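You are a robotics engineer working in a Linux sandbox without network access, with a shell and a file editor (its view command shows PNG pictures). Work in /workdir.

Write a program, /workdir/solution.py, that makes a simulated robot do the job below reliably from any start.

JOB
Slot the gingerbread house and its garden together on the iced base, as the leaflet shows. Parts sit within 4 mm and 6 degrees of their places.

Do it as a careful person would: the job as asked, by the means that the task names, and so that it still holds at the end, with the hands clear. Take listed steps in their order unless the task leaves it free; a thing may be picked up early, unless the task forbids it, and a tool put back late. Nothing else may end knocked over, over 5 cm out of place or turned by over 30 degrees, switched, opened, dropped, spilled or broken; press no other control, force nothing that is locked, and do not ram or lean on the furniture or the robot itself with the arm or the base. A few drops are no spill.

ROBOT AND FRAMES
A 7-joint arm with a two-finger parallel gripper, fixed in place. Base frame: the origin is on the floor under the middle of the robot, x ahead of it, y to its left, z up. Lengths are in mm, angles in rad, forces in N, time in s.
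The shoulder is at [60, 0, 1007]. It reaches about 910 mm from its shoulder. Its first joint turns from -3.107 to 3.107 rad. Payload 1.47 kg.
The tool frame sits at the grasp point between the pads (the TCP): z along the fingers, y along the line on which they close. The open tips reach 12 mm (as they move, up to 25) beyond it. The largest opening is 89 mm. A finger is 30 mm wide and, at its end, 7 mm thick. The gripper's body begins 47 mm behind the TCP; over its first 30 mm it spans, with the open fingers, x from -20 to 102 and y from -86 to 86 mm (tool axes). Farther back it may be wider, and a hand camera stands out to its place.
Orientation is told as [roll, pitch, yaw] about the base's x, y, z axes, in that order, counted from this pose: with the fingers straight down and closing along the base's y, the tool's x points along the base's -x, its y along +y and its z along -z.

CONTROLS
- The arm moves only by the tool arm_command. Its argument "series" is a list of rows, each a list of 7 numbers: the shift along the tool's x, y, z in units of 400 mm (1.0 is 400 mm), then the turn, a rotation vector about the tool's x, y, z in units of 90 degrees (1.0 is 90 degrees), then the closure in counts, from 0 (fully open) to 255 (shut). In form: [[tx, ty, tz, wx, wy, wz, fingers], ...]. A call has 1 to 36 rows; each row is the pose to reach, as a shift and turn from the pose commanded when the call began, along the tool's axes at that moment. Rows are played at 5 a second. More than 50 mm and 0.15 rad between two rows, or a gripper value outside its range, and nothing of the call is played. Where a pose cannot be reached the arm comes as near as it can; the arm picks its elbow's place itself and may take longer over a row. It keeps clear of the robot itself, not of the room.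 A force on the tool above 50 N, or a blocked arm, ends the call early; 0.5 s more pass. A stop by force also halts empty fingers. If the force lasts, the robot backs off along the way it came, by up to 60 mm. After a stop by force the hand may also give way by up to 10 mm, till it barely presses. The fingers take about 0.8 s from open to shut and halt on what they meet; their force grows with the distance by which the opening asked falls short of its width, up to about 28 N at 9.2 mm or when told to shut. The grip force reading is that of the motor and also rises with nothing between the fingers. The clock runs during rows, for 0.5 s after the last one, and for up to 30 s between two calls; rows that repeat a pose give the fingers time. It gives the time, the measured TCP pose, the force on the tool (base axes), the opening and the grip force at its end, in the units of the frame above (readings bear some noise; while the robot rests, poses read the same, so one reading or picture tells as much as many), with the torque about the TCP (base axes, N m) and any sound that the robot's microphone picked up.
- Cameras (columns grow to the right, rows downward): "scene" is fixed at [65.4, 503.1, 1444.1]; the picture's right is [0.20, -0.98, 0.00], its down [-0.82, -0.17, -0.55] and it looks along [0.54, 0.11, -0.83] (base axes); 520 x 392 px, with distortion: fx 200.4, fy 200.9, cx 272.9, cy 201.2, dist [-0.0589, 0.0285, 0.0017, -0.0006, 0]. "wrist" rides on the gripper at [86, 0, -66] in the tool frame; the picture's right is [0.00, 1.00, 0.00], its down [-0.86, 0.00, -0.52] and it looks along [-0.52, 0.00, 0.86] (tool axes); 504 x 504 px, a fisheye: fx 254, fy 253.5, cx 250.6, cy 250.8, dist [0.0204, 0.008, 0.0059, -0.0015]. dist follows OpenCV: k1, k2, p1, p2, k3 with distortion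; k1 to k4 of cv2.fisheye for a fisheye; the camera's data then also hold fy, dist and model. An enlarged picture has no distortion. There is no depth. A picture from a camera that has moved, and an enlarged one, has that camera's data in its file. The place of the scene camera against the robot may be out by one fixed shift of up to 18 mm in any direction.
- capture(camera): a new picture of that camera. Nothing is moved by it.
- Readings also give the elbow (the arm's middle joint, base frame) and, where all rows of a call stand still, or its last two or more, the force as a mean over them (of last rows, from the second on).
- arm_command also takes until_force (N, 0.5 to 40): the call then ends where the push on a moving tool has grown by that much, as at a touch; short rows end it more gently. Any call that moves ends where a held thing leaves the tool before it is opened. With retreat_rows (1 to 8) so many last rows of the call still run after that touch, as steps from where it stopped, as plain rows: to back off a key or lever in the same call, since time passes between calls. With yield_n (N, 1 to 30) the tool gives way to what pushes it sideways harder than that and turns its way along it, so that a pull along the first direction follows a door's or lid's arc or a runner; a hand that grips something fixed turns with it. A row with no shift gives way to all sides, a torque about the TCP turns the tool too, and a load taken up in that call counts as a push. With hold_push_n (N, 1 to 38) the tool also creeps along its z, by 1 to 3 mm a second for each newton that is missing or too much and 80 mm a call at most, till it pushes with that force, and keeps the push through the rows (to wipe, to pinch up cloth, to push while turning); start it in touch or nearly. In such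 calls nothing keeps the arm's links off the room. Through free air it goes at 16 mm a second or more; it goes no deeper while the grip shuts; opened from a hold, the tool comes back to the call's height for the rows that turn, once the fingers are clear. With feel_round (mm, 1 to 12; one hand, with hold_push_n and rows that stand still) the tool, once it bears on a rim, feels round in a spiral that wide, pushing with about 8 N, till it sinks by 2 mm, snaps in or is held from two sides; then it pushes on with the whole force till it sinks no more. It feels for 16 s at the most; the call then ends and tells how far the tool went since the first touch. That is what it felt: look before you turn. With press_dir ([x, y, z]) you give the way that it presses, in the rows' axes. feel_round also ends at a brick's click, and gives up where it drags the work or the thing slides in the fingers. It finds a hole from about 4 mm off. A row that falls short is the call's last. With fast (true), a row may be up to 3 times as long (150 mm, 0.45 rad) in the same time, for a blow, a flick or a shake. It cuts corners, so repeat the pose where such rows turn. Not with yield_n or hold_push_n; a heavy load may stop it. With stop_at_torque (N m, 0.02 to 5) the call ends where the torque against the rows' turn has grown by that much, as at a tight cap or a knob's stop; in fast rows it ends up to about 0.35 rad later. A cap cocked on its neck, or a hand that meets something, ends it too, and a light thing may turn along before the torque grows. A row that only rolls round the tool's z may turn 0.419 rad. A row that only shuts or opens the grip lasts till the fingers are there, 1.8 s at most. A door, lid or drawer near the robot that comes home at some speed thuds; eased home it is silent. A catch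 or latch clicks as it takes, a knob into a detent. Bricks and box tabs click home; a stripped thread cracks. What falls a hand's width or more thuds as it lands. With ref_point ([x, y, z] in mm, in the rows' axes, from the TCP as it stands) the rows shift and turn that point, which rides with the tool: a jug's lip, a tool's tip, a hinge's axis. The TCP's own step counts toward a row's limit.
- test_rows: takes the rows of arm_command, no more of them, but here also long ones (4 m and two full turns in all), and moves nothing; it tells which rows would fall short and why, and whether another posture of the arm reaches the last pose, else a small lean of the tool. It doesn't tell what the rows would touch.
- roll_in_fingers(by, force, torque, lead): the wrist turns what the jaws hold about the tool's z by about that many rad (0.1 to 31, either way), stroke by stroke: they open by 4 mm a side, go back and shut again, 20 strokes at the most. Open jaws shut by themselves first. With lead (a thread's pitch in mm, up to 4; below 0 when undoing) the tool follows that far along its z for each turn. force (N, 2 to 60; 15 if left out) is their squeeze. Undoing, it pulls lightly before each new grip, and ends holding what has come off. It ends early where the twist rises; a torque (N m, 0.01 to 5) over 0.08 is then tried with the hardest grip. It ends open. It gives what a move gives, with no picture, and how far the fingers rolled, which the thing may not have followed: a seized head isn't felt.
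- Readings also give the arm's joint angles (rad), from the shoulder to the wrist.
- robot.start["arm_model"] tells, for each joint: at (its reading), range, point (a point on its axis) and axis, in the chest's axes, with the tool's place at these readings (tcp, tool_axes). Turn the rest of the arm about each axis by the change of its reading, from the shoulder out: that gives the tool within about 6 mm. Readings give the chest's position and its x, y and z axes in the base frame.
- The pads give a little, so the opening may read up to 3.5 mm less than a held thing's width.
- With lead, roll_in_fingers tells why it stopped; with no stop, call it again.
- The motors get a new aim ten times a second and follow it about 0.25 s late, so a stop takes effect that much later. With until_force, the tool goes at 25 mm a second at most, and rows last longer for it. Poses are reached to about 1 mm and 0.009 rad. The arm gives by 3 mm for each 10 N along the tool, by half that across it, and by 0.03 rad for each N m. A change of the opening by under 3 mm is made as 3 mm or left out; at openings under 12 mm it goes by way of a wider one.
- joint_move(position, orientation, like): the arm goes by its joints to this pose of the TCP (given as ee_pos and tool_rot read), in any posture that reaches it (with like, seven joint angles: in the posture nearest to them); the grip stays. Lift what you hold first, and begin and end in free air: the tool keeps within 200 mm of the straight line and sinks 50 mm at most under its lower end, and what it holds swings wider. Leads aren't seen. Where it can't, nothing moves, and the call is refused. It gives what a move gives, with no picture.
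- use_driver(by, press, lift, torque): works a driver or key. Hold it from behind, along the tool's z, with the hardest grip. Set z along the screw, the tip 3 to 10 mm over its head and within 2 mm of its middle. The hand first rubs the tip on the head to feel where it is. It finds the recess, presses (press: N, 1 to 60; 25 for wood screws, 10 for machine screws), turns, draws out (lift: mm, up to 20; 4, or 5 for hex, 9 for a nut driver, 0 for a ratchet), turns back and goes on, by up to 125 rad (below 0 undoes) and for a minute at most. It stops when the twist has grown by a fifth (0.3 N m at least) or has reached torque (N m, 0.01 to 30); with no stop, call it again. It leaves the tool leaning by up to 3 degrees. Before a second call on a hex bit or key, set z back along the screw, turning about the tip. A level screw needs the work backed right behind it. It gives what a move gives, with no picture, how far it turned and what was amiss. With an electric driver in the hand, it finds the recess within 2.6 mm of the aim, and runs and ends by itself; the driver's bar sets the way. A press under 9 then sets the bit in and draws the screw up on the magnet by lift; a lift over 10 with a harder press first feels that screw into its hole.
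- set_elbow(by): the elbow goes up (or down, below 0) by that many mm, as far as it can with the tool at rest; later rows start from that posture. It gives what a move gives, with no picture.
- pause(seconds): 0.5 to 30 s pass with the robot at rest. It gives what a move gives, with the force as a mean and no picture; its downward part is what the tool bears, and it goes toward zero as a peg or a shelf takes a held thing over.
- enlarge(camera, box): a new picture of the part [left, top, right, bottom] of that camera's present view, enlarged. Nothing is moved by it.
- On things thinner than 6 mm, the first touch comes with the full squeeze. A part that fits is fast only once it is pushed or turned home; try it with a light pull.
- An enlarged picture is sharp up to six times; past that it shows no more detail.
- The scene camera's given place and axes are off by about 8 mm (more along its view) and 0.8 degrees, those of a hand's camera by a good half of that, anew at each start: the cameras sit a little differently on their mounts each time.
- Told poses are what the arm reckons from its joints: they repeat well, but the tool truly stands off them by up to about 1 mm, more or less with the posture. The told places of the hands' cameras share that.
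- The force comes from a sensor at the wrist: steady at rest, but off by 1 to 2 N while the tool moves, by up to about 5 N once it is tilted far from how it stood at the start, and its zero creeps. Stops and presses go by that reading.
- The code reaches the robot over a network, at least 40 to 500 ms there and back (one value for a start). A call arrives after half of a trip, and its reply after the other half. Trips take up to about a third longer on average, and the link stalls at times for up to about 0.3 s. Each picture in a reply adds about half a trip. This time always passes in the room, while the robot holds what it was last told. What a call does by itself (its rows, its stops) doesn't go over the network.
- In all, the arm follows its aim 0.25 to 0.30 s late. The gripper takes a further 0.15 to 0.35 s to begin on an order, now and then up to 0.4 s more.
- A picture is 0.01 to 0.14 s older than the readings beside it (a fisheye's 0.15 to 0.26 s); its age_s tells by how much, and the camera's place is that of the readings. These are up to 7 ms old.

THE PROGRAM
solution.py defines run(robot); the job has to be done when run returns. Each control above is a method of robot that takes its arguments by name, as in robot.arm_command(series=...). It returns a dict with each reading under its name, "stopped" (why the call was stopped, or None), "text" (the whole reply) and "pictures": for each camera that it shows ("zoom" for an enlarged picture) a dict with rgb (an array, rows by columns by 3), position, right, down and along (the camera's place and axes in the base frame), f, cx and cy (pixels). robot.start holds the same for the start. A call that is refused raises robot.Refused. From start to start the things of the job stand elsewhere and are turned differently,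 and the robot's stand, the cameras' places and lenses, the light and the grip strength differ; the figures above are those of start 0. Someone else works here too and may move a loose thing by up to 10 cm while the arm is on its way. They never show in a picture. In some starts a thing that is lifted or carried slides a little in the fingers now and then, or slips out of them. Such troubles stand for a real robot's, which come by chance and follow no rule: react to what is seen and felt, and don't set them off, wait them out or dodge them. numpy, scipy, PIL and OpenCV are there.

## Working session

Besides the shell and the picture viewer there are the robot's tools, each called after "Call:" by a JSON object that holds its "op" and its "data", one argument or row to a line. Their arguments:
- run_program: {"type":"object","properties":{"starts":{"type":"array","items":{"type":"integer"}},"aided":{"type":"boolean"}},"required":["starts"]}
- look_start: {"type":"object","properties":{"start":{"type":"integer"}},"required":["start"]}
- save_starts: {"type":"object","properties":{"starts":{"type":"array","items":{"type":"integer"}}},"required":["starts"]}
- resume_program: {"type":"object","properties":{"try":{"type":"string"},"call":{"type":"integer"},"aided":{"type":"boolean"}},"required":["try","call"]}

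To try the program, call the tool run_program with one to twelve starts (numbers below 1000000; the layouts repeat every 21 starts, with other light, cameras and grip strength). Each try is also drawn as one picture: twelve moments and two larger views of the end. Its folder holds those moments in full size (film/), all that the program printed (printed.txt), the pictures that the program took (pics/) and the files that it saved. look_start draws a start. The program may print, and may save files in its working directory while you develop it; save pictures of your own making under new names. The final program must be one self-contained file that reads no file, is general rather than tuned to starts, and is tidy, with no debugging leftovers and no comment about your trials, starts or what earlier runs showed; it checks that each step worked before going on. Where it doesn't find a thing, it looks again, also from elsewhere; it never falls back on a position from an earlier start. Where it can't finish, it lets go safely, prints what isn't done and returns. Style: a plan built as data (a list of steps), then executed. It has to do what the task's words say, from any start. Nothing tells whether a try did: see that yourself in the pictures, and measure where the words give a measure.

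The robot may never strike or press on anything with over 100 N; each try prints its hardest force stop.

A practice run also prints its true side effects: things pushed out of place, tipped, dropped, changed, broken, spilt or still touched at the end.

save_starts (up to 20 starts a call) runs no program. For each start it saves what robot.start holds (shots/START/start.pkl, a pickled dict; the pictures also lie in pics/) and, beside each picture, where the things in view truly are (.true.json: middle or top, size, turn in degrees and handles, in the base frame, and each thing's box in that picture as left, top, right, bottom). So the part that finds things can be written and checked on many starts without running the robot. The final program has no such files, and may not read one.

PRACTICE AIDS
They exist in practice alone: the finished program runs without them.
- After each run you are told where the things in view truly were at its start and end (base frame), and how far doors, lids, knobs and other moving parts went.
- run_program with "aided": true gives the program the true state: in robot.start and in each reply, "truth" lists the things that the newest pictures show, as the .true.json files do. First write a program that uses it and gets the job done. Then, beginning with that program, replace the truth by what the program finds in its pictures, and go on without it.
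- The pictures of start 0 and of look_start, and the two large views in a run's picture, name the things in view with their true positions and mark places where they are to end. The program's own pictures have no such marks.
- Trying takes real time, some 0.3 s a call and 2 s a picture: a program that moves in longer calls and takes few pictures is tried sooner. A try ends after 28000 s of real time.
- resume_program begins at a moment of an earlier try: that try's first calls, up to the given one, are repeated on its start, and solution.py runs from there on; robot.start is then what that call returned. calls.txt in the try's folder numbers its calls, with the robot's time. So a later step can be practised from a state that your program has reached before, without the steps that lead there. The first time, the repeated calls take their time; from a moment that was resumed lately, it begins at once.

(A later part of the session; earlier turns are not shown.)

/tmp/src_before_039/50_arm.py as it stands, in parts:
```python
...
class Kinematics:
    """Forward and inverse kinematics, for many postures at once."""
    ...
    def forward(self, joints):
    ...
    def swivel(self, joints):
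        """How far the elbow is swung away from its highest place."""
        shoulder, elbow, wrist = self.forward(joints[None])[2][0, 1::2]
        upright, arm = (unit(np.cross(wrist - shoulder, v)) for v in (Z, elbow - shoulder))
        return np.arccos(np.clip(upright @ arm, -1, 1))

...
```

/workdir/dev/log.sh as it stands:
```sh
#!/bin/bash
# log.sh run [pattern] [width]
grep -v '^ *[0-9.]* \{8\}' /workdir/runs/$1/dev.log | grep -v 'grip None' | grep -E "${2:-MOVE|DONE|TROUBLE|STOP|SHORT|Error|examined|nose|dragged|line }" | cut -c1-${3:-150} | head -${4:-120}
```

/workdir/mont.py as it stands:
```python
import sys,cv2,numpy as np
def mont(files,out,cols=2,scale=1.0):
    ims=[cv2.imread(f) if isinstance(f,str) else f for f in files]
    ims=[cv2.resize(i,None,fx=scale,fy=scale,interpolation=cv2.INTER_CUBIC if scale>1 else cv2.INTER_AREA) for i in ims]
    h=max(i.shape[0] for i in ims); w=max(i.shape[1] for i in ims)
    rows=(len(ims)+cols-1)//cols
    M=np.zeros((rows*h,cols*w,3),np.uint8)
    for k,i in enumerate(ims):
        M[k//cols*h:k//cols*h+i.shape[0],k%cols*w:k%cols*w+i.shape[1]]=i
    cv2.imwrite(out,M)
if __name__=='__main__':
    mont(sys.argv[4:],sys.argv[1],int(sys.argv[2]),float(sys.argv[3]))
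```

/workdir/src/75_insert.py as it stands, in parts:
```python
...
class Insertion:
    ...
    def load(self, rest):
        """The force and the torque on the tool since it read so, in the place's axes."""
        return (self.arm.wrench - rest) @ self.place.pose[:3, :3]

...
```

```bash
cd /workdir && for r in runs/03[5-9]_start*; do grep ' SHORT ' $r/dev.log | awk -v r=$r '{t=$1; s=$0; sub(/\] [a-z ].*/,"]",s); sub(/.*SHORT/,"",s); if (t-last>12) print substr(r,6), t, s; last=t}'; done | sed -E 's/ +/ /g' | cut -c1-140 | head -70; python3 -c "
import pickle,numpy as np
s=pickle.load(open('/workdir/shots/0/start.pkl','rb'))['arm_model']; print(np.round(s['range'],2).tolist()); print(np.round(s['point']).tolist())"
```

```text
035_start0 240.9 [ 1.69 2.63 -1.59 0.06 0.09 0.05] [ 0.81 0.24 0.48 1.99 -0.02 0.94 -0.57]
035_start0 735.8 [ 2.38 0.81 -4.33 -0.55 -0.1 -0.49] [ 0.67 0.43 0.39 1.94 -0.22 0.8 -1.1 ]
035_start1 713.5 [ 2.79 -1.17 -0.9 0.06 0.2 0.03] [ 0.72 0.03 0.21 2.3 -0.26 0.6 -0.48]
035_start1 1174.5 [ 2.32 0.48 -2.58 0.09 0.34 0.24] [ 0.84 0.36 0.06 1.83 -0.13 0.95 -0.76]
035_start1 1317.3 [ 2.72 -1.71 -0.33 -0.19 0.05 0.04] [ 0.53 0.4 0.5 1.8 -0.23 1. -0.48]
035_start3 1307.7 [ 2.94 1.46 -0.47 -0.11 -0.13 -0.09] [-1.96 0.48 2.62 2.82 -0.67 0.63 -0.17]
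035_start4 128.2 [-0.31 -3.22 -1.44 0.36 -0.03 -0.09] [ 0.41 0.48 0.22 1.95 -0.14 0.73 2.43]
035_start4 980.9 [-1.37 -1.28 2.72 -0.19 -0.42 -0.29] [ 0.11 0.32 0.38 1.8 -0.36 1.33 0.52]
036_start4 967.0 [-194.22 62.74 144.45 2.52 -21.14 124.56] [-0.84 -0.76 0.49 2.87 0.89 1.05 1.06]
036_start4 1117.2 [-0.52 -0.22 -3.17 0.23 -0.18 0.13] [-0.33 0.9 -0.48 1.31 0.43 1.03 2.27]
036_start6 408.8 [ 3.17 -1.68 -0.29 0.55 -0.11 -0.18] [ 0.09 0.43 0.23 1.66 -0.31 1.36 -1.64]
036_start6 460.8 [ 3.75 -1.38 0.56 -0.08 -0.07 -0.01] [ 0.35 0.71 0.14 1.29 -0.36 1.5 -1.99]
036_start6 754.0 [-2.83 -1.13 1.4 -0.14 0.24 -0.07] [-1.53 -0.42 0.64 2.15 0.06 1.18 0.77]
036_start6 1119.4 [-2.09 0.03 2.35 -0.52 0.03 -0.27] [-1.55 -0.43 0.66 2.15 0.07 1.18 0.76]
036_start6 1385.3 [-8.37 0.78 -9.54 -0.07 -1.24 0.07] [ 0.2 0.34 0.47 2. -0.8 0.91 -1.58]
036_start6 2322.6 [ 1.9 1.86 -2.3 -0.3 0.03 -0.23] [ 0.29 0.33 -0.29 1.92 0.12 0.91 2.08]
036_start6 2887.6 [-23.36 -43.27 -19.47 0.67 -1.42 -10.75] [ 1.06 -1.64 -0.76 2.94 -0.35 1.69 2.96]
036_start6 2917.1 [-17.19 -3.43 -17.94 2.04 -0.1 -9.97] [ 1.5 -1.28 -0.47 2.86 -0.12 1.71 2.64]
036_start6 3646.9 [ 2.64 2.27 -0.37 0. 0.08 -0.2 ] [ 0.37 -1.25 0.58 2.99 0.56 1.38 1.68]
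036_start6 4157.5 [-1.58 -4.07 -3.25 0.28 0.29 -0.17] [ 0.71 0.94 -0.04 1. -0.22 1.55 0.44]
036_start6 4170.1 [ 1.61 4.3 -1.9 -0.51 -0.16 0.03] [-0.08 0.3 -0.08 2.17 0.68 0.76 -0.34]
036_start6 4461.0 [ 0.18 0.24 -5.5 -0.02 0.49 -0.03] [ 0.69 0.58 -0.12 1.59 -0.23 1.3 -0.2 ]
036_start6 4900.8 [ 1.25 0.17 2.74 -0.23 0.25 0.06] [-0.18 0.22 0.46 1.85 -0.14 1.07 0.71]
036_start6 5119.2 [ 8.64 -1.54 -10.06 -0.3 1.21 -0.65] [ 0.31 0.36 -0.04 2.15 0.01 0.35 -0.01]
037_start5 144.2 [-3.34 0.73 0.23 -0.29 -0.43 -0.17] [ 0.39 0.74 0.3 1.54 -0.26 0.89 -2.19]
037_start5 168.7 [-1.64 -2.09 5.5 0. -0.11 0.11] [ 0.37 0.7 0.32 1.47 -0.24 1. -2.21]
037_start5 189.7 [ 0.88 5.77 0.16 -0.74 -0.19 -0.07] [ 0.35 0.71 0.3 1.58 -0.25 0.87 -2.23]
037_start5 216.7 [ 1.14 -1.66 5. 0. -0.11 -0.1 ] [ 0.59 0.48 0.09 1.92 -0.89 0.56 -1.56]
037_start5 251.8 [ 0.57 -1.93 5.69 0.23 0. -0. ] [ 0.27 0.67 0.41 1.55 -0.3 0.98 -2.46]
037_start5 344.7 [ 3.13 0.29 0.08 -0.02 0.32 0.03] [ 0.03 0.29 0.26 2.24 -0.13 0.61 0.38]
037_start5 395.9 [-1.11 0.88 3.69 -0.23 0.17 0.12] [ 0.08 0.2 0.15 2.21 -0.04 0.72 0.26]
037_start5 453.1 [ 2.86 -0.2 1.96 -0.06 0.54 0.17] [-1.97 -0.33 2.32 2.63 -0.07 -0.21 0.52]
037_start5 500.4 [ 0.27 0.5 3.27 0.01 -0. -0.03] [ 0.04 0.23 0.23 2.18 -0.08 0.74 1.65]
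037_start5 522.0 [-1.37 0.57 3.06 0.06 -0.02 0.04] [-0.18 0.08 0.48 2.5 -1.25 0.32 1.71]
038_start21 299.9 [ 2.86 -0.02 -0.91 0.14 0.17 -0.13] [ 1.1 0.5 0.12 1.51 -0.14 0.93 -0.48]
038_start21 440.7 [-0.39 1.15 3.9 0. 0.23 0. ] [ 1.07 0.68 -0.34 1.42 0.19 1.08 1.59]
038_start21 489.5 [ 2.1 -2.58 2.44 -0.17 -0.11 -0.13] [ 0.88 0.34 -0.23 1.79 0.49 1.08 1.29]
038_start21 1280.7 [ 1.69 -1.67 -2.03 -0.18 0.17 -0.02] [ 0.94 0.54 0.56 1.37 -0.28 1.28 2.59]
038_start23 788.7 [ 2.78 1.38 -0.54 -0.08 -0.29 0.06] [-0.18 0.47 0.33 1.68 -0.35 0.62 -1.75]
038_start23 2497.2 [ 3.15 1.35 -0.36 0.21 -0.44 0.39] [ 1.21 0.93 0.36 1.08 -0.53 1.57 0.55]
038_start24 119.5 [-0.49 3.06 -1.37 0.3 -0.23 -0.04] [ 1.14 0.41 0.13 1.69 -0.06 1.03 2.02]
038_start24 405.6 [ 19.5 42. 12.33 8.86 2.68 -28.75] [ 2.64 -2.02 -1.09 2.46 -2.07 1.67 3.06]
038_start24 509.3 [ 8.79 36.35 3.85 7.83 2.34 -26.15] [-0.51 2.06 2.05 2.46 -2.07 1.67 3.06]
038_start24 638.3 [ 19.03 41.94 12.88 8.96 3.02 -29.14] [-0.45 2.05 2.09 2.46 -2.09 1.74 3.05]
038_start25 1131.5 [ 1.87 -2.26 0.83 -0.06 0.04 -0.44] [ 0.95 0.4 -0.39 1.6 0.18 1.15 -0.73]
038_start26 1579.7 [ 0.64 1.43 -2.85 -0.83 -0.06 -0.21] [ 0.17 0.23 -0.64 2.29 0.44 1.11 -2.24]
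038_start27 798.1 [ 3.22 -0.65 0.93 -0.3 -0.09 0.14] [ 0.36 -0.06 0.08 2.42 0.11 0.92 -2.65]
038_start28 659.3 [ 1.66 -2.07 -2.77 -0.26 -0.29 -0.3 ] [-0.16 0.41 0.61 2.05 0.79 1.14 -1.96]
038_start28 816.9 [-0.66 -2.8 -1.52 -0.23 -0.44 0.16] [ 0.38 0.07 -0.17 2.16 0.13 0.92 -1.36]
038_start28 948.8 [ 0.73 -2.92 -0.08 0.18 -0.36 -0.23] [ 1.14 0.11 -0.02 2.29 -0.47 0.61 -0.15]
038_start28 989.0 [-0.1 0.06 3.3 0. 0. 0. ] [ 1.38 0.4 -0.42 2.02 0.22 0.76 1.53]
038_start29 113.5 [ 0.04 3.03 1.45 0.4 -0.36 0.14] [ 0.42 0.77 0.52 1.18 -0.48 1.43 -0.49]
038_start29 1180.0 [ 3.71 0.49 0.04 0.41 -0.65 -0.03] [ 0.45 0.12 -0.19 1.86 0.03 1.17 -0.17]
038_start29 1650.5 [ 2.36 1.84 -0.37 0.24 -0.13 -0.08] [ 0.92 -0.52 -0.37 2.08 -0.18 1.56 0.19]
039_start42 721.6 [ 1.34 2.84 -0.38 -0.16 -0.25 -0.22] [ 1.44 0.84 -0.46 1.02 0.7 1.27 1.77]
039_start42 909.5 [-3.29 0.38 -0.41 -0.51 -0.29 -0.26] [ 0.95 0.42 -0.31 1.85 0.59 0.99 1.19]
039_start42 1412.2 [ 1.42 2.12 -1.63 0.27 0.28 0. ] [0.02 0.34 0.28 1.74 0.1 1.16 1.05]
039_start42 1746.0 [-12.04 107.38 -68.35 -7.91 10.86 -77.22] [-0.52 -0.59 0.83 2.19 -2.64 -0.57 0.93]
039_start42 2108.5 [-0.58 -0.72 3.9 -0.11 -0.11 -0. ] [ 0.87 0.18 -0.2 2.29 0.06 0.67 -1.64]
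039_start44 986.8 [-1.16 -2.32 -2.11 -0.12 0.22 -0.31] [0.38 0.76 0.25 1.23 0.01 1.79 0.33]
039_start45 286.2 [ 0.54 2.96 0.06 -0.17 -0.36 0.27] [ 0.61 0.35 0.65 1.9 -0.14 0.96 -0.41]
039_start46 1449.0 [-0.97 -5.76 1.62 -0.22 0.72 4.85] [ 0.76 -0.07 -0.22 3.04 0.62 -0.79 -3.07]
039_start46 1487.2 [ 0. 0. 45. 0.11 -0. -0. ] [-1.27 -1.71 1.84 2.93 -0.39 -1.2 -1.18]
039_start48 446.4 [ 0.55 -2.27 -2.06 0.19 0.28 0.06] [ 0.42 0.59 -0.37 1.5 0.87 1.21 1.05]
039_start48 640.0 [-2.2 -2.46 -0.02 -0.03 -0.19 0.08] [ 0.02 -0.54 0.46 2.94 -1.05 0.45 -0.06]
039_start49 864.6 [-1.28 -2.18 2.94 -0.02 -0.71 -0.12] [ 1.22 0.51 0.15 1.55 -0.06 1.04 -0.78]
039_start49 1255.0 [-1.14 -2.8 -0.92 0.3 -0.17 -0.2 ] [-0.26 0.35 0.67 2.22 1.1 1.02 -2.12]
039_start50 1281.8 [ 2.81 2.7 1.23 0.33 -0.06 -0.32] [ 0.39 0.43 -0.37 1.77 0.43 1.09 -1.36]
039_start52 503.5 [-0.59 -1.09 3.1 0.46 -0.11 -0. ] [ 1.06 0.92 0.47 1.13 -0.41 1.17 -2.92]
039_start52 651.1 [ 1.65 -2.12 -1.72 0.2 0.31 0.16] [ 1.31 0.01 -0.53 2.41 -2.2 0.21 0.21]
[[-3.05, 3.05], [-2.02, 2.06], [-3.05, 3.05], [-0.05, 3.16], [-3.05, 3.05], [-1.66, 3.11], [-3.05, 3.05]]
[[60.0, 0.0, 0.0], [60.0, 0.0, 0.0], [42.0, -191.0, 222.0], [88.0, -174.0, 240.0], [393.0, -8.0, 288.0], [393.0, -8.0, 288.0], [455.0, 37.0, 191.0]]
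```

```bash
cd /workdir && cat > dev/t55.py <<'E'
exec(open('/workdir/dev/S.py').read())
import re
K=Kinematics(pickle.load(open('/workdir/shots/0/start.pkl','rb')))
for q4 in np.arange(2.0,3.1,.1):
    q=np.array([[0,0,0,q4,0,1,0]]); p=K.forward(q)[2][0]; print('%.1f:%.0f'%(q4,np.linalg.norm(p[5]-p[1])),end=' ')
print()
Q=[];E=[]
for f in sorted(glob.glob('/workdir/runs/03[5-9]_start*/dev.log')):
    last=None
    for l in open(f):
        if ' closed ' in l: Q.append(list(map(float,re.findall(r'\[(.*)\]',l)[0].split())))
        if ' elbow ' in l:
            a,b=[np.array(list(map(float,x.split()))) for x in re.findall(r'\[([^\]]*)\]',l)]
            if last is None or abs(a-last).max()>.05: E.append((f.split('/')[3],float(l.split()[0]),a,b,K.swivel(a),K.swivel(b)))
            last=a
Q=np.array(Q); print(len(Q),np.percentile(Q[:,3],[50,90,95,99,100]))
print(len(E),np.percentile([e[4] for e in E],[50,75,90,95,100]))
for e in E:
    if e[4]>1.2: print(e[0],e[1],e[2],'%.2f -> %.2f'%e[4:],'elbow z %.0f'%K.forward(e[2][None])[2][0,3,2])
E
python3 dev/t55.py | head -70;  dev/log.sh 039_start46 "MOVE|DONE|examined|closed|STOP|jump|elbow|route" 150 2000 | sed -E 's/ +/ /g' | awk '($1>1440&&$1<1490)||($1>1660&&$1<1720)' | cut -c1-130 | head -40
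```

```text
2.0:454 2.1:430 2.2:405 2.3:380 2.4:353 2.5:326 2.6:298 2.7:270 2.8:240 2.9:211 3.0:181 
452 [1.66 2.2  2.43 2.6  2.77]
347 [0.45 0.6  1.54 1.78 3.04]
036_start6 2888.5 [ 1.06 -1.64 -0.76  2.94 -0.35  1.69  2.96] 1.53 -> 1.53 elbow z 1025
036_start6 3943.8 [-0.42 -1.28 -1.41  2.81 -0.92  1.14  0.5 ] 1.27 -> 0.19 elbow z 1099
038_start24 407.9 [ 2.67 -2.02 -0.97  2.48 -1.99  1.75  3.06] 2.19 -> 2.19 elbow z 906
038_start24 510.3 [-0.51  2.06  2.05  2.46 -2.07  1.67  3.06] 2.18 -> 2.17 elbow z 891
038_start24 514.0 [-0.38  2.05  2.26  2.42 -1.98  1.82  3.06] 2.28 -> 2.28 elbow z 901
038_start24 518.6 [-0.24  2.05  2.35  2.32 -1.97  1.97  3.06] 2.36 -> 2.36 elbow z 905
038_start24 523.1 [ 0.41  1.89  2.76  1.61 -2.22  2.67  3.06] 2.74 -> 2.74 elbow z 961
038_start24 526.7 [ 0.55  2.05  3.04  1.78 -2.53  2.7   3.06] 3.04 -> 3.04 elbow z 918
038_start24 546.4 [ 0.26  1.82  2.57  1.63 -1.93  2.55  2.61] 2.51 -> 0.49 elbow z 977
038_start24 639.3 [-0.45  2.05  2.09  2.46 -2.09  1.74  3.05] 2.19 -> 2.19 elbow z 895
038_start24 642.8 [-0.4   2.05  2.21  2.48 -2.03  1.83  3.06] 2.24 -> 2.24 elbow z 900
038_start24 647.6 [-0.27  2.05  2.3   2.37 -2.    1.98  3.06] 2.31 -> 2.31 elbow z 903
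038_start24 652.0 [ 0.39  1.88  2.73  1.6  -2.21  2.65  3.06] 2.70 -> 2.70 elbow z 964
038_start24 655.6 [ 0.55  2.05  3.04  1.77 -2.52  2.69  3.07] 3.04 -> 3.04 elbow z 918
038_start24 675.1 [ 0.26  1.82  2.57  1.62 -1.93  2.55  2.61] 2.52 -> 0.50 elbow z 977
038_start25 1533.0 [ 2.1   2.01 -1.79  2.89  1.37  1.63 -2.65] 2.00 -> 2.00 elbow z 893
038_start25 1543.9 [ 1.61  1.54 -1.92  1.74  1.48  1.91  1.57] 1.76 -> 0.25 elbow z 1034
039_start42 1771.2 [-1.32 -1.24  1.03  1.64 -2.12 -1.65  3.06] 1.66 -> 1.66 elbow z 1128
039_start42 1777.0 [-1.33 -1.38  0.97  1.75 -2.01 -1.66  3.06] 1.80 -> 1.80 elbow z 1092
039_start42 1780.7 [-1.33 -1.26  1.01  1.67 -2.08 -1.66  3.06] 1.68 -> 1.68 elbow z 1123
039_start42 1783.9 [-1.33 -1.18  1.04  1.62 -2.12 -1.65  3.06] 1.60 -> 1.60 elbow z 1143
039_start42 1787.1 [-1.34 -1.12  1.07  1.57 -2.15 -1.66  3.06] 1.54 -> 1.54 elbow z 1157
039_start42 1809.9 [-1.32 -1.23  1.03  1.64 -2.12 -1.65  3.06] 1.65 -> 1.66 elbow z 1130
039_start42 1813.5 [-1.32 -1.28  0.99  1.68 -2.09 -1.65  3.06] 1.71 -> 1.71 elbow z 1119
039_start42 1815.9 [-1.32 -1.37  0.97  1.74 -2.02 -1.65  3.06] 1.79 -> 1.79 elbow z 1094
039_start42 1819.5 [-1.33 -1.25  1.01  1.66 -2.09 -1.65  3.07] 1.68 -> 1.68 elbow z 1126
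039_start42 1822.9 [-1.33 -1.18  1.04  1.62 -2.12 -1.66  3.06] 1.60 -> 1.60 elbow z 1143
039_start42 1826.1 [-1.34 -1.12  1.07  1.58 -2.15 -1.66  3.06] 1.54 -> 1.54 elbow z 1157
039_start42 1849.3 [-1.33 -1.27  1.03  1.65 -2.09 -1.66  3.06] 1.69 -> 1.69 elbow z 1120
039_start42 1853.0 [-1.32 -1.29  0.99  1.7  -2.08 -1.66  3.06] 1.71 -> 1.71 elbow z 1116
039_start42 1855.3 [-1.32 -1.39  0.97  1.76 -2.   -1.66  3.06] 1.80 -> 1.80 elbow z 1089
039_start42 1859.0 [-1.33 -1.26  1.01  1.67 -2.07 -1.66  3.06] 1.68 -> 1.68 elbow z 1123
039_start42 1862.3 [-1.33 -1.19  1.04  1.62 -2.12 -1.65  3.06] 1.61 -> 1.61 elbow z 1140
039_start42 1865.6 [-1.33 -1.12  1.07  1.59 -2.15 -1.65  3.06] 1.53 -> 1.53 elbow z 1157
039_start42 1888.9 [-1.32 -1.24  1.02  1.64 -2.12 -1.66  3.07] 1.67 -> 1.67 elbow z 1128
039_start42 1894.8 [-1.32 -1.38  0.97  1.75 -2.01 -1.65  3.06] 1.80 -> 1.80 elbow z 1092
039_start42 1898.4 [-1.33 -1.26  1.    1.67 -2.08 -1.66  3.06] 1.69 -> 1.69 elbow z 1124
039_start42 1901.6 [-1.33 -1.18  1.04  1.62 -2.12 -1.65  3.06] 1.60 -> 1.60 elbow z 1143
039_start42 1904.9 [-1.33 -1.12  1.07  1.59 -2.15 -1.65  3.06] 1.53 -> 1.53 elbow z 1157
039_start46 1488.9 [-1.27 -1.71  1.84  2.93 -0.39 -1.2  -1.18] 1.75 -> 1.75 elbow z 952
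039_start48 1240.4 [ 0.41 -1.5  -1.51  2.78 -0.85  1.04 -0.99] 1.50 -> 0.25 elbow z 1031
1440.1 closed 7.9 F 27.5 joints [ 0.25 0.19 -0.76 2.52 1.32 0.71 -2.34]
1443.1 route [ 0. 0. 70.] [ 0. 0. 70.] 0.3s
1457.0 jump True [ 0.16 -0.24 0.04 1.79 0.01 1.59 -0.01]
1457.0 route [0. 0. 0.] [ 0. 0. 35.] 0.3s
1485.0 STOP stopped in row 10: the force on the tool changed by as much as was ask [-0.3, -0.2, 1.5] w 7.9
1488.9 elbow [-1.27 -1.71 1.84 2.93 -0.39 -1.2 -1.18] [-1.27 -1.71 1.84 2.93 -0.39 -1.2 -1.18] 1.7s
1488.9 route [-58. -14. 70.] [ 0. -0. 35.] 0.2s
1661.2 elbow [-1.27 -1.71 1.84 2.93 -0.39 -1.2 -1.18] [-1.27 -1.71 1.84 2.93 -0.39 -1.2 -1.18] 1.0s
1661.2 route [-136. -33. 70.] [0. 0. 0.] 0.2s
1664.4 elbow [-1.27 -1.71 1.84 2.93 -0.39 -1.2 -1.18] [-1.27 -1.71 1.84 2.93 -0.39 -1.2 -1.18] 1.0s
1664.4 route [-136. -33. 70.] [0. 0. 0.] 0.2s
1667.6 elbow [-1.27 -1.71 1.84 2.93 -0.39 -1.2 -1.18] [-1.27 -1.71 1.84 2.93 -0.39 -1.2 -1.18] 1.0s
1667.6 route [-136. -33. 70.] [0. 0. 0.] 0.2s
1670.8 elbow [-1.27 -1.71 1.84 2.93 -0.39 -1.2 -1.18] [-1.27 -1.71 1.84 2.93 -0.39 -1.2 -1.18] 1.0s
1670.8 route [-136. -33. 70.] [-0. 0. 0.] 0.2s
1674.0 elbow [-1.27 -1.71 1.84 2.93 -0.39 -1.2 -1.18] [-1.27 -1.71 1.84 2.93 -0.39 -1.2 -1.18] 1.0s
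1674.0 route [-136. -33. 70.] [-0. 0. 0.] 0.2s
1677.2 elbow [-1.27 -1.71 1.84 2.93 -0.39 -1.2 -1.18] [-1.27 -1.71 1.84 2.93 -0.39 -1.2 -1.18] 1.0s
1677.2 route [-136. -33. 70.] [-0. 0. 0.] 0.2s
1681.3 STOP the force on the tool passed its limit at 54 N (the readings are from [-7.0, 9.4, 13.8] w 20.4
1681.3 jump False [-0.84 -0.19 0.85 2.68 -0.85 -0.08 0.42]
1686.1 jump True [ 0.12 -0.24 0.01 1.8 0. 1.58 -0. ]
1690.8 jump True [ 0.8 -0.61 0.02 2.33 0.01 0.98 -0.01]
1694.3 jump True [-0.56 -0.61 -0.01 2.33 -0.01 0.98 0.01]
1694.3 route [-0. 0. 0.] [0. 0. 0.] 0.2s
1697.4 route [0. 0. 0.] [ 0. 0. 35.] 0.2s
1701.9 route [ 0. 0. 35.] [ 0. 0. 35.] 0.2s
1710.5 examined True [228.8 11.3 -2.6 0. 1.3 -1.9] TRUE [-1.1 0.7 -0.1] yaw 3.1 tilt 2
1713.0 route [ 0. 0. 35.] [0. 0. 0.] 0.2s
```

```bash
cd /workdir && dev/log.sh 039_start42 "MOVE|DONE|TROUBLE|examined|RECOG|closed|grip \(|STOP|SHORT|UNTANG|elbow|jump|SLID|route" 200 3000 | sed -E 's/ +/ /g; s/np\.//g; s/array//g; s/float64//; s/\] [a-z ]*allow.*/]/' | awk '$1>1590&&$1<1790' | cut -c1-140 | head -60
```

```text
1591.4 route [0. 0. 0.] [ 0. 0. 35.] 0.2s
1598.5 STOP stopped in row 6: the arm was blocked (arm near the robot's body); the [-0.1, 1.1, 0.3] w 18.4
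1598.5 TROUBLE the arm didn't get through
1605.3 jump True [ 0.37 -0.24 0.02 1.79 0. 1.58 -0. ]
1605.3 UNTANGLED [ 0.37 -0.24 0.02 1.79 0. 1.58 -0. ]
1605.3 route [0. 0. 0.] [0. 0. 0.] 0.1s
1610.7 route [ 0. -0. 0.] [0. 0. 0.] 0.1s
1615.6 route [-0. 0. 0.] [ 0. -0. 0.] 0.1s
1620.4 RECOGNISE (True_, True_) [517. 176. 767.] [516.1 176.6 762.9] [0.01 1. 0. ] TRUE [-0.8 1.1 0.9] yaw 0.2 tilt 90
1642.0 route [0. 0. 0.] [-0. -0. 0.] 0.2s
1647.1 examined True [194.7 9.1 12. 89. -15.5 -15.5] TRUE [-1.2 0.5 1.3] yaw 0.4 tilt 90
1647.1 route [ 0. -0. 0.] [0. 0. 0.] 0.2s
1650.5 route [0. 0. 0.] [0. 0. 0.] 0.2s
1656.8 route [0. 0. 0.] [0. 0. 0.] 0.1s
1665.9 examined True [-0.5 0.7 0.6 -0.2 0. 0.3] TRUE [ 0.5 0.8 -0.5] yaw 0.2 tilt 0
1665.9 route [0. 0. 0.] [ 0. 0. 35.] 0.2s
1671.8 route [-0. 0. 0.] [ 0. 0. 35.] 0.2s
1680.9 examined True [ 0.7 -0.4 -0.2 -0.7 -0.4 0.2] TRUE [0.6 0.8 0.7] yaw 0.4 tilt 0
1680.9 route [0. 0. 0.] [0. 0. 0.] 0.2s
1685.8 route [0. 0. 0.] [0. 0. 0.] 0.2s
1690.8 examined True [-0.5 0. -0.2 -0. 0.2 0.1] TRUE [-1.2 -0.9 0.7] yaw 0.4 tilt 0
1690.8 route [0. 0. 0.] [-0. 0. 35.] 0.2s
1695.9 route [-0. 0. 35.] [-0. 0. 0.] 0.1s
1704.1 examined True [-0.2 0.1 0.7 0.3 5. -2.4] TRUE [-0.4 1.7 0.3] yaw 3.0 tilt 6
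1704.1 route [-0. 0. 0.] [0. 0. 0.] 0.1s
1710.9 grip (([ 0., 21., 44.]), ([ 0. , 0.9, -0.4]), 'lean 65 25 cost 24.9', 'w', (8.0), 'to', ([ 34., -58., -9.])) 0.3s
1710.9 grip (([ 8., 0., 69.]), ([-1. , 0. , -0.2]), 'lean 4 10 cost 3.7', 'w', (8.0), 'to', ([ 34., -58., -9.])) 0.7s
1710.9 grip (([ 0., 23., 46.]), ([ 0. , -0.8, 0.6]), 'lean 55 35 cost 20.2', 'w', (8.0), 'to', ([ 34., -58., -9.])) 0.3s
1710.9 grip (([ 7., 0., 60.]), ([ 1. , 0. , -0.2]), 'lean 15 10 cost 3.3', 'w', (8.0), 'to', ([ 34., -58., -9.])) 0.3s
1716.5 route [0. 0. 0.] [ 0. 0. 35.] 0.1s
1735.9 closed 8.0 F 28.0 joints [ 0.62 0.24 -0.2 2.52 -3.07 0.57 0.03]
1742.2 jump False [-0.1 -0.58 0.24 2.19 -2.66 -0.6 -0.44]
1742.2 UNTANGLED [-0.1 -0.58 0.24 2.19 -2.66 -0.6 -0.44]
1742.2 route [0. 0. 0.] [-0. 0. 35.] 0.3s
1746.0 SHORT [-12.04 107.38 -68.35 -7.91 10.86 -77.22] [-0.52 -0.59 0.83 2.19 -2.64 -0.57 0.93] out the tool's z of: [0.0, -4.363] chest pos
1747.9 jump False [-0.45 -0.6 0.69 1.99 -2.75 -0.82 1. ]
1747.9 UNTANGLED [-0.45 -0.6 0.69 1.99 -2.75 -0.82 1. ]
1749.3 elbow [-0.45 -0.6 0.69 1.99 -2.75 -0.82 1. ] [-0.37 -0.56 0.67 1.98 -2.85 -0.8 1.09] 1.4s
1749.3 route [0. 0. 0.] [-0. 0. 35.] 0.3s
1752.0 SHORT [ 183.13 97.38 -164.23 6.96 18.47 -104.55] [-0.58 -0.55 1.05 2.02 -2.93 -0.73 2.04] out the tool's z of: [0.0, -5.061] chest po
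1753.9 jump False [-0.53 -0.57 0.9 1.85 -2.92 -0.94 1.96]
1753.9 UNTANGLED [-0.53 -0.57 0.9 1.85 -2.92 -0.94 1.96]
1755.2 elbow [-0.53 -0.57 0.9 1.85 -2.92 -0.94 1.96] [-0.45 -0.52 0.9 1.85 -3.02 -0.93 2.05] 1.3s
1755.2 route [0. 0. 0.] [-0. 0. 35.] 0.3s
1757.7 SHORT [ 146.03 72.72 -153.88 7.27 8.31 -65.72] [-0.79 -0.58 1.36 1.91 -2.99 -0.83 2.92] out the tool's z of: [0.0, -5.934] chest posi
1757.7 TROUBLE the arm didn't get through
1758.8 elbow [-0.79 -0.58 1.36 1.91 -2.99 -0.83 2.92] [-0.79 -0.58 1.36 1.91 -2.99 -0.83 2.92] 1.1s
1758.8 route [0. 0. 0.] [-0. 0. 0.] 0.3s
1765.3 SHORT [19.81 0.43 22.79 -0. 0. 0.11] [-2.15 -0.4 2.86 1.1 -3.03 -1.66 3.06] out the tool's z of: [0.0, -6.109] chest position: [-0.0,
1765.3 jump False [-2.15 -0.4 2.86 1.1 -3.03 -1.66 3.06]
1765.3 UNTANGLED [-2.15 -0.4 2.86 1.1 -3.03 -1.66 3.06]
1765.3 route [0. 0. 0.] [ 0. 0. 35.] 0.3s
1768.3 SHORT [ 59.29 17.99 -99.3 2.36 -10.57 -21.43] [-1.38 -1.59 1.08 1.77 -1.79 -1.66 3.06] out the tool's z of: [0.0, -6.283] chest posit
1770.0 SHORT [-13.95 -26.64 76.6 0.43 0.07 -0.47] [-1.32 -1.24 1.03 1.64 -2.12 -1.65 3.06] out the tool's z of: [0.0, -6.283] chest position
1770.0 jump False [-1.32 -1.24 1.03 1.64 -2.12 -1.65 3.06]
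1770.0 UNTANGLED [-1.32 -1.24 1.03 1.64 -2.12 -1.65 3.06]
1771.2 elbow [-1.32 -1.24 1.03 1.64 -2.12 -1.65 3.06] [-1.32 -1.24 1.03 1.64 -2.12 -1.65 3.06] 1.2s
1771.2 route [0. 0. 0.] [ 0. 0. 35.] 0.2s
1772.4 SHORT [ 107.55 50.11 -186.09 2.65 -9.42 -19.6 ] [-1.33 -1.34 1. 1.72 -2.03 -1.65 3.06] out the tool's z of: [0.0, -6.283] chest posit
1773.4 SHORT [-18.05 -24.12 76.21 -0.07 0.01 -0.1 ] [-1.32 -1.28 0.99 1.68 -2.09 -1.66 3.06] out the tool's z of: [0.0, -6.283] chest positi
```

```bash
cd /workdir && dev/log.sh 039_start42 "MOVE|DONE|TROUBLE|examined|RECOG|closed|grip \(|STOP|SLID|FAILED|PROBE" 200 3000 | sed -E 's/ +/ /g; s/np\.//g; s/array//g; s/float64//; s/\] [a-z ]*allow.*/]/' | awk '$1>290&&$1<1100' | cut -c1-140 | awk '{k=$0; sub(/^ *[0-9.]+ /,"",k); if (k!=p) print; p=k}' | head -60
```

```text
 298.6 STOP stopped in row 8: the force on the tool changed by as much as was aske [-0.1, 0.0, 0.6] w 5.5
 298.6 PROBE [-1.1 -0.2] at [-1.09 0.22 0.52 0.14 0.13 0. ] F [0. 0. 0.8] end -2.5
 305.2 examined True [-0.2 0.3 0.2 0. -0.1 -0.1] TRUE [-1.1 1.2 0.3] yaw -0.4 tilt 0
 305.2 DONE left side wall [-0.22 0.34 0.2 0.02 -0.09 -0.1 ] rounds 1
 305.2 MOVE right side wall
 305.2 grip (([22., 0., 66.]), ([-1. , 0. , 0.2]), 'lean 10 10 cost 2.9', 'w', (6.0), 'to', ([45., 40., -9.])) 2.0s
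 323.6 closed 5.1 F 26.6 joints [ 1.01 0.85 0.46 1.35 -0.25 0.91 -0.87]
 353.4 STOP stopped in row 10: the force on the tool changed by as much as was ask [-0.1, 0.1, 0.9] w 5.1
 353.4 PROBE [0. 0.] at [-0.34 0.07 -0.19 -0.18 -0.22 0.01] F [-0.14 -0.02 1. ] end 2.5
 360.4 examined True [-0.4 -0.2 0.2 -0.1 0.1 0.1] TRUE [ 0.7 -1.5 0.3] yaw 0.4 tilt 0
 360.4 DONE right side wall [-0.38 -0.16 0.25 -0.08 0.13 0.09] rounds 1
 360.4 MOVE door
 360.4 grip (([ 0., 0., 42.]), ([-1., 0., 0.]), 'lean 0 0 cost 0.4', 'w', (6.0), 'to', ([ -0., -12., -9.])) 1.6s
 377.9 closed 6.1 F 26.8 joints [ 1.02 0.44 0.49 2.07 -0.32 0.7 -0.59]
 397.9 PROBE [0. 0.] at [-0.24 0.12 9.01 -0.24 0.27 0.23] F [0.04 0.99 2.6 ] end -1.0
 414.2 STOP stopped in row 10: the force on the tool changed by as much as was ask [-0.3, 0.3, 1.4] w 6.1
 414.2 PROBE [0.8 0.2] at [ 0.37 0.03 -0.06 0.16 0.03 -0.03] F [ 0.08 -0.07 1.2 ] end -0.1
 420.2 examined True [-0.4 0.3 0.1 0.1 -0.1 0. ] TRUE [ 0.9 0.8 -0.1] yaw 0.5 tilt 0
 420.2 DONE door [-0.44 0.34 0.07 0.1 -0.09 0.02] rounds 1
 420.2 MOVE back gable
 420.2 grip (([ 0., 0., 90.]), ([-1., 0., 0.]), 'lean 0 0 cost 0.0', 'w', (6.0), 'to', ([-0., 80., -9.])) 0.3s
 438.7 closed 5.5 F 27.1 joints [ 0.98 0.87 0.33 1.17 -0.28 1.15 -1. ]
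 445.1 STOP INJECTED drop, left the tool [-0.2, 0.4, 0.0] w 2.1
 445.1 TROUBLE the arm didn't get through
 460.6 examined False [-246.3 -34.4 -3.2 -0.1 0. 3.2] 
 484.2 RECOGNISE (True_, True_) [314. 621. 767.] [284.8 579.8 762.2] [-0. 1. 0.] TRUE [-0.4 0.8 1.9] yaw 0.3 tilt 90
 506.1 examined True [-228.6 -30.9 10.9 89.9 -3.7 -3.7] TRUE [-0.2 0.6 1.5] yaw 0.3 tilt 90
 513.4 grip (([-41., 26., 86.]), ([ 0.6, -0.3, -0.7]), 'lean 20 61 cost 19.3', 'w', (13.0), 'to', ([ 45., -74., 0.])) 0.2s
 513.4 grip (([-19., 0., 62.]), ([0.9, 0. , 0.3]), 'lean 48 20 cost 6.2', 'w', (6.0), 'to', ([-0., 80., -9.])) 1.8s
 513.4 grip (([-43., 26., 88.]), ([ 0.6, -0.3, -0.7]), 'lean 15 57 cost 19.2', 'w', (13.0), 'to', ([-45., -74., 0.])) 0.2s
 513.4 grip (([-41., 26., 86.]), ([ 0.6, -0.3, -0.7]), 'lean 20 55 cost 19.7', 'w', (13.0), 'to', ([ 45., -90., 0.])) 0.3s
 513.4 grip (([-41., 26., 86.]), ([ 0.6, -0.3, -0.7]), 'lean 20 55 cost 19.0', 'w', (13.0), 'to', ([-45., -90., 0.])) 0.2s
 534.6 closed 13.1 F 13.4 joints [ 1.21 0.8 -0.04 1.4 0.41 1.09 1.04]
 558.0 examined True [-45.2 154.3 10.6 46.7 -0.2 -0. ] TRUE [ 0.4 1.5 -0.6] yaw -0.4 tilt 47
 558.0 grip (([-19., 0., 59.]), ([0.9, 0. , 0.3]), 'lean 50 20 cost 8.4', 'w', (6.0), 'to', ([-0., 80., -9.])) 2.7s
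 562.7 TROUBLE a pose is out of reach
 576.2 RECOGNISE (True_, True_) [438. 347. 767.] [438. 346.3 799.1] [-0. 0.72 0.69] TRUE [ 0.4 1.3 -0.1] yaw -0.2 tilt 47
 601.1 examined True [-45.6 154. 9.7 46.4 0. -0.2] TRUE [ 0.7 2.1 -0.1] yaw -0.3 tilt 47
 607.9 grip (([-24., 0., 65.]), ([0.9, 0. , 0.3]), 'lean 50 20 cost 8.8', 'w', (6.0), 'to', ([-0., 80., -9.])) 3.3s
 613.4 TROUBLE a pose is out of reach
 626.1 RECOGNISE (True_, True_) [439. 346. 767.] [437.9 346.4 798.8] [0. 0.72 0.69] TRUE [0.3 1.5 0.1] yaw -0.4 tilt 47
 651.4 examined True [-44.5 154. 10.2 46.4 0. -0.2] TRUE [ 0.5 1.4 -0.2] yaw -0.3 tilt 47
 658.1 grip (([-19., 0., 59.]), ([0.9, 0. , 0.3]), 'lean 50 20 cost 8.2', 'w', (6.0), 'to', ([-0., 80., -9.])) 2.9s
 662.9 TROUBLE a pose is out of reach
 675.5 RECOGNISE (True_, True_) [438. 346. 767.] [438.1 346.1 799.1] [0. 0.72 0.69] TRUE [ 0.6 1.3 -0.1] yaw -0.3 tilt 47
 700.8 examined True [-45.3 153.7 9.8 46.5 0. -0.2] TRUE [ 0.8 2.1 -0.2] yaw -0.3 tilt 47
 707.5 grip (([-19., 0., 59.]), ([0.9, 0. , 0.3]), 'lean 50 20 cost 8.5', 'w', (6.0), 'to', ([-0., 80., -9.])) 2.9s
 712.4 TROUBLE a pose is out of reach
 712.4 FAILED back gable
 712.4 MOVE front gable
 712.4 grip (([ 4., 0., 83.]), ([ 0.9, 0. , -0.3]), 'lean 20 20 cost 1.3', 'w', (6.0), 'to', ([ 0., 0., -9.])) 0.2s
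 730.9 closed 5.5 F 11.8 joints [ 1.4 0.99 -0.27 1.01 0.61 1.05 1.82]
 748.7 STOP stopped in row 23: the force on the tool changed by as much as was ask [-0.4, 0.3, 0.9] w 5.5
 748.7 PROBE [0. 0.] at [-0.6 0.22 30.26 0.02 0.04 -0.01] F [-0.25 -0.31 1.2 ] end 2.5
 752.8 STOP stopped in row 5: the force on the tool changed by as much as was aske [-0.1, 0.2, 0.5] w 5.5
 752.8 PROBE [0.1 0. ] at [ 0.45 0.46 30.42 0.05 0.02 -0.03] F [ 0.09 -0.2 0.7 ] end -2.5
 758.9 STOP stopped in row 6: the force on the tool changed by as much as was aske [0.3, 0.9, -0.1] w 5.5
 758.9 PROBE [ 0. -1.7] at [-0.47 -1.08 29.77 0.34 0.08 0.07] F [-0.12 0.49 -0. ] end -0.8
 763.2 STOP stopped in row 6: the force on the tool changed by as much as was aske [0.2, 0.4, 0.6] w 5.5
 763.2 PROBE [ 2.3 -1.6] at [ 2.12 -1.62 30.24 -0.16 0.15 -0.03] F [ 0.08 -0.06 0.8 ] end -2.5
```

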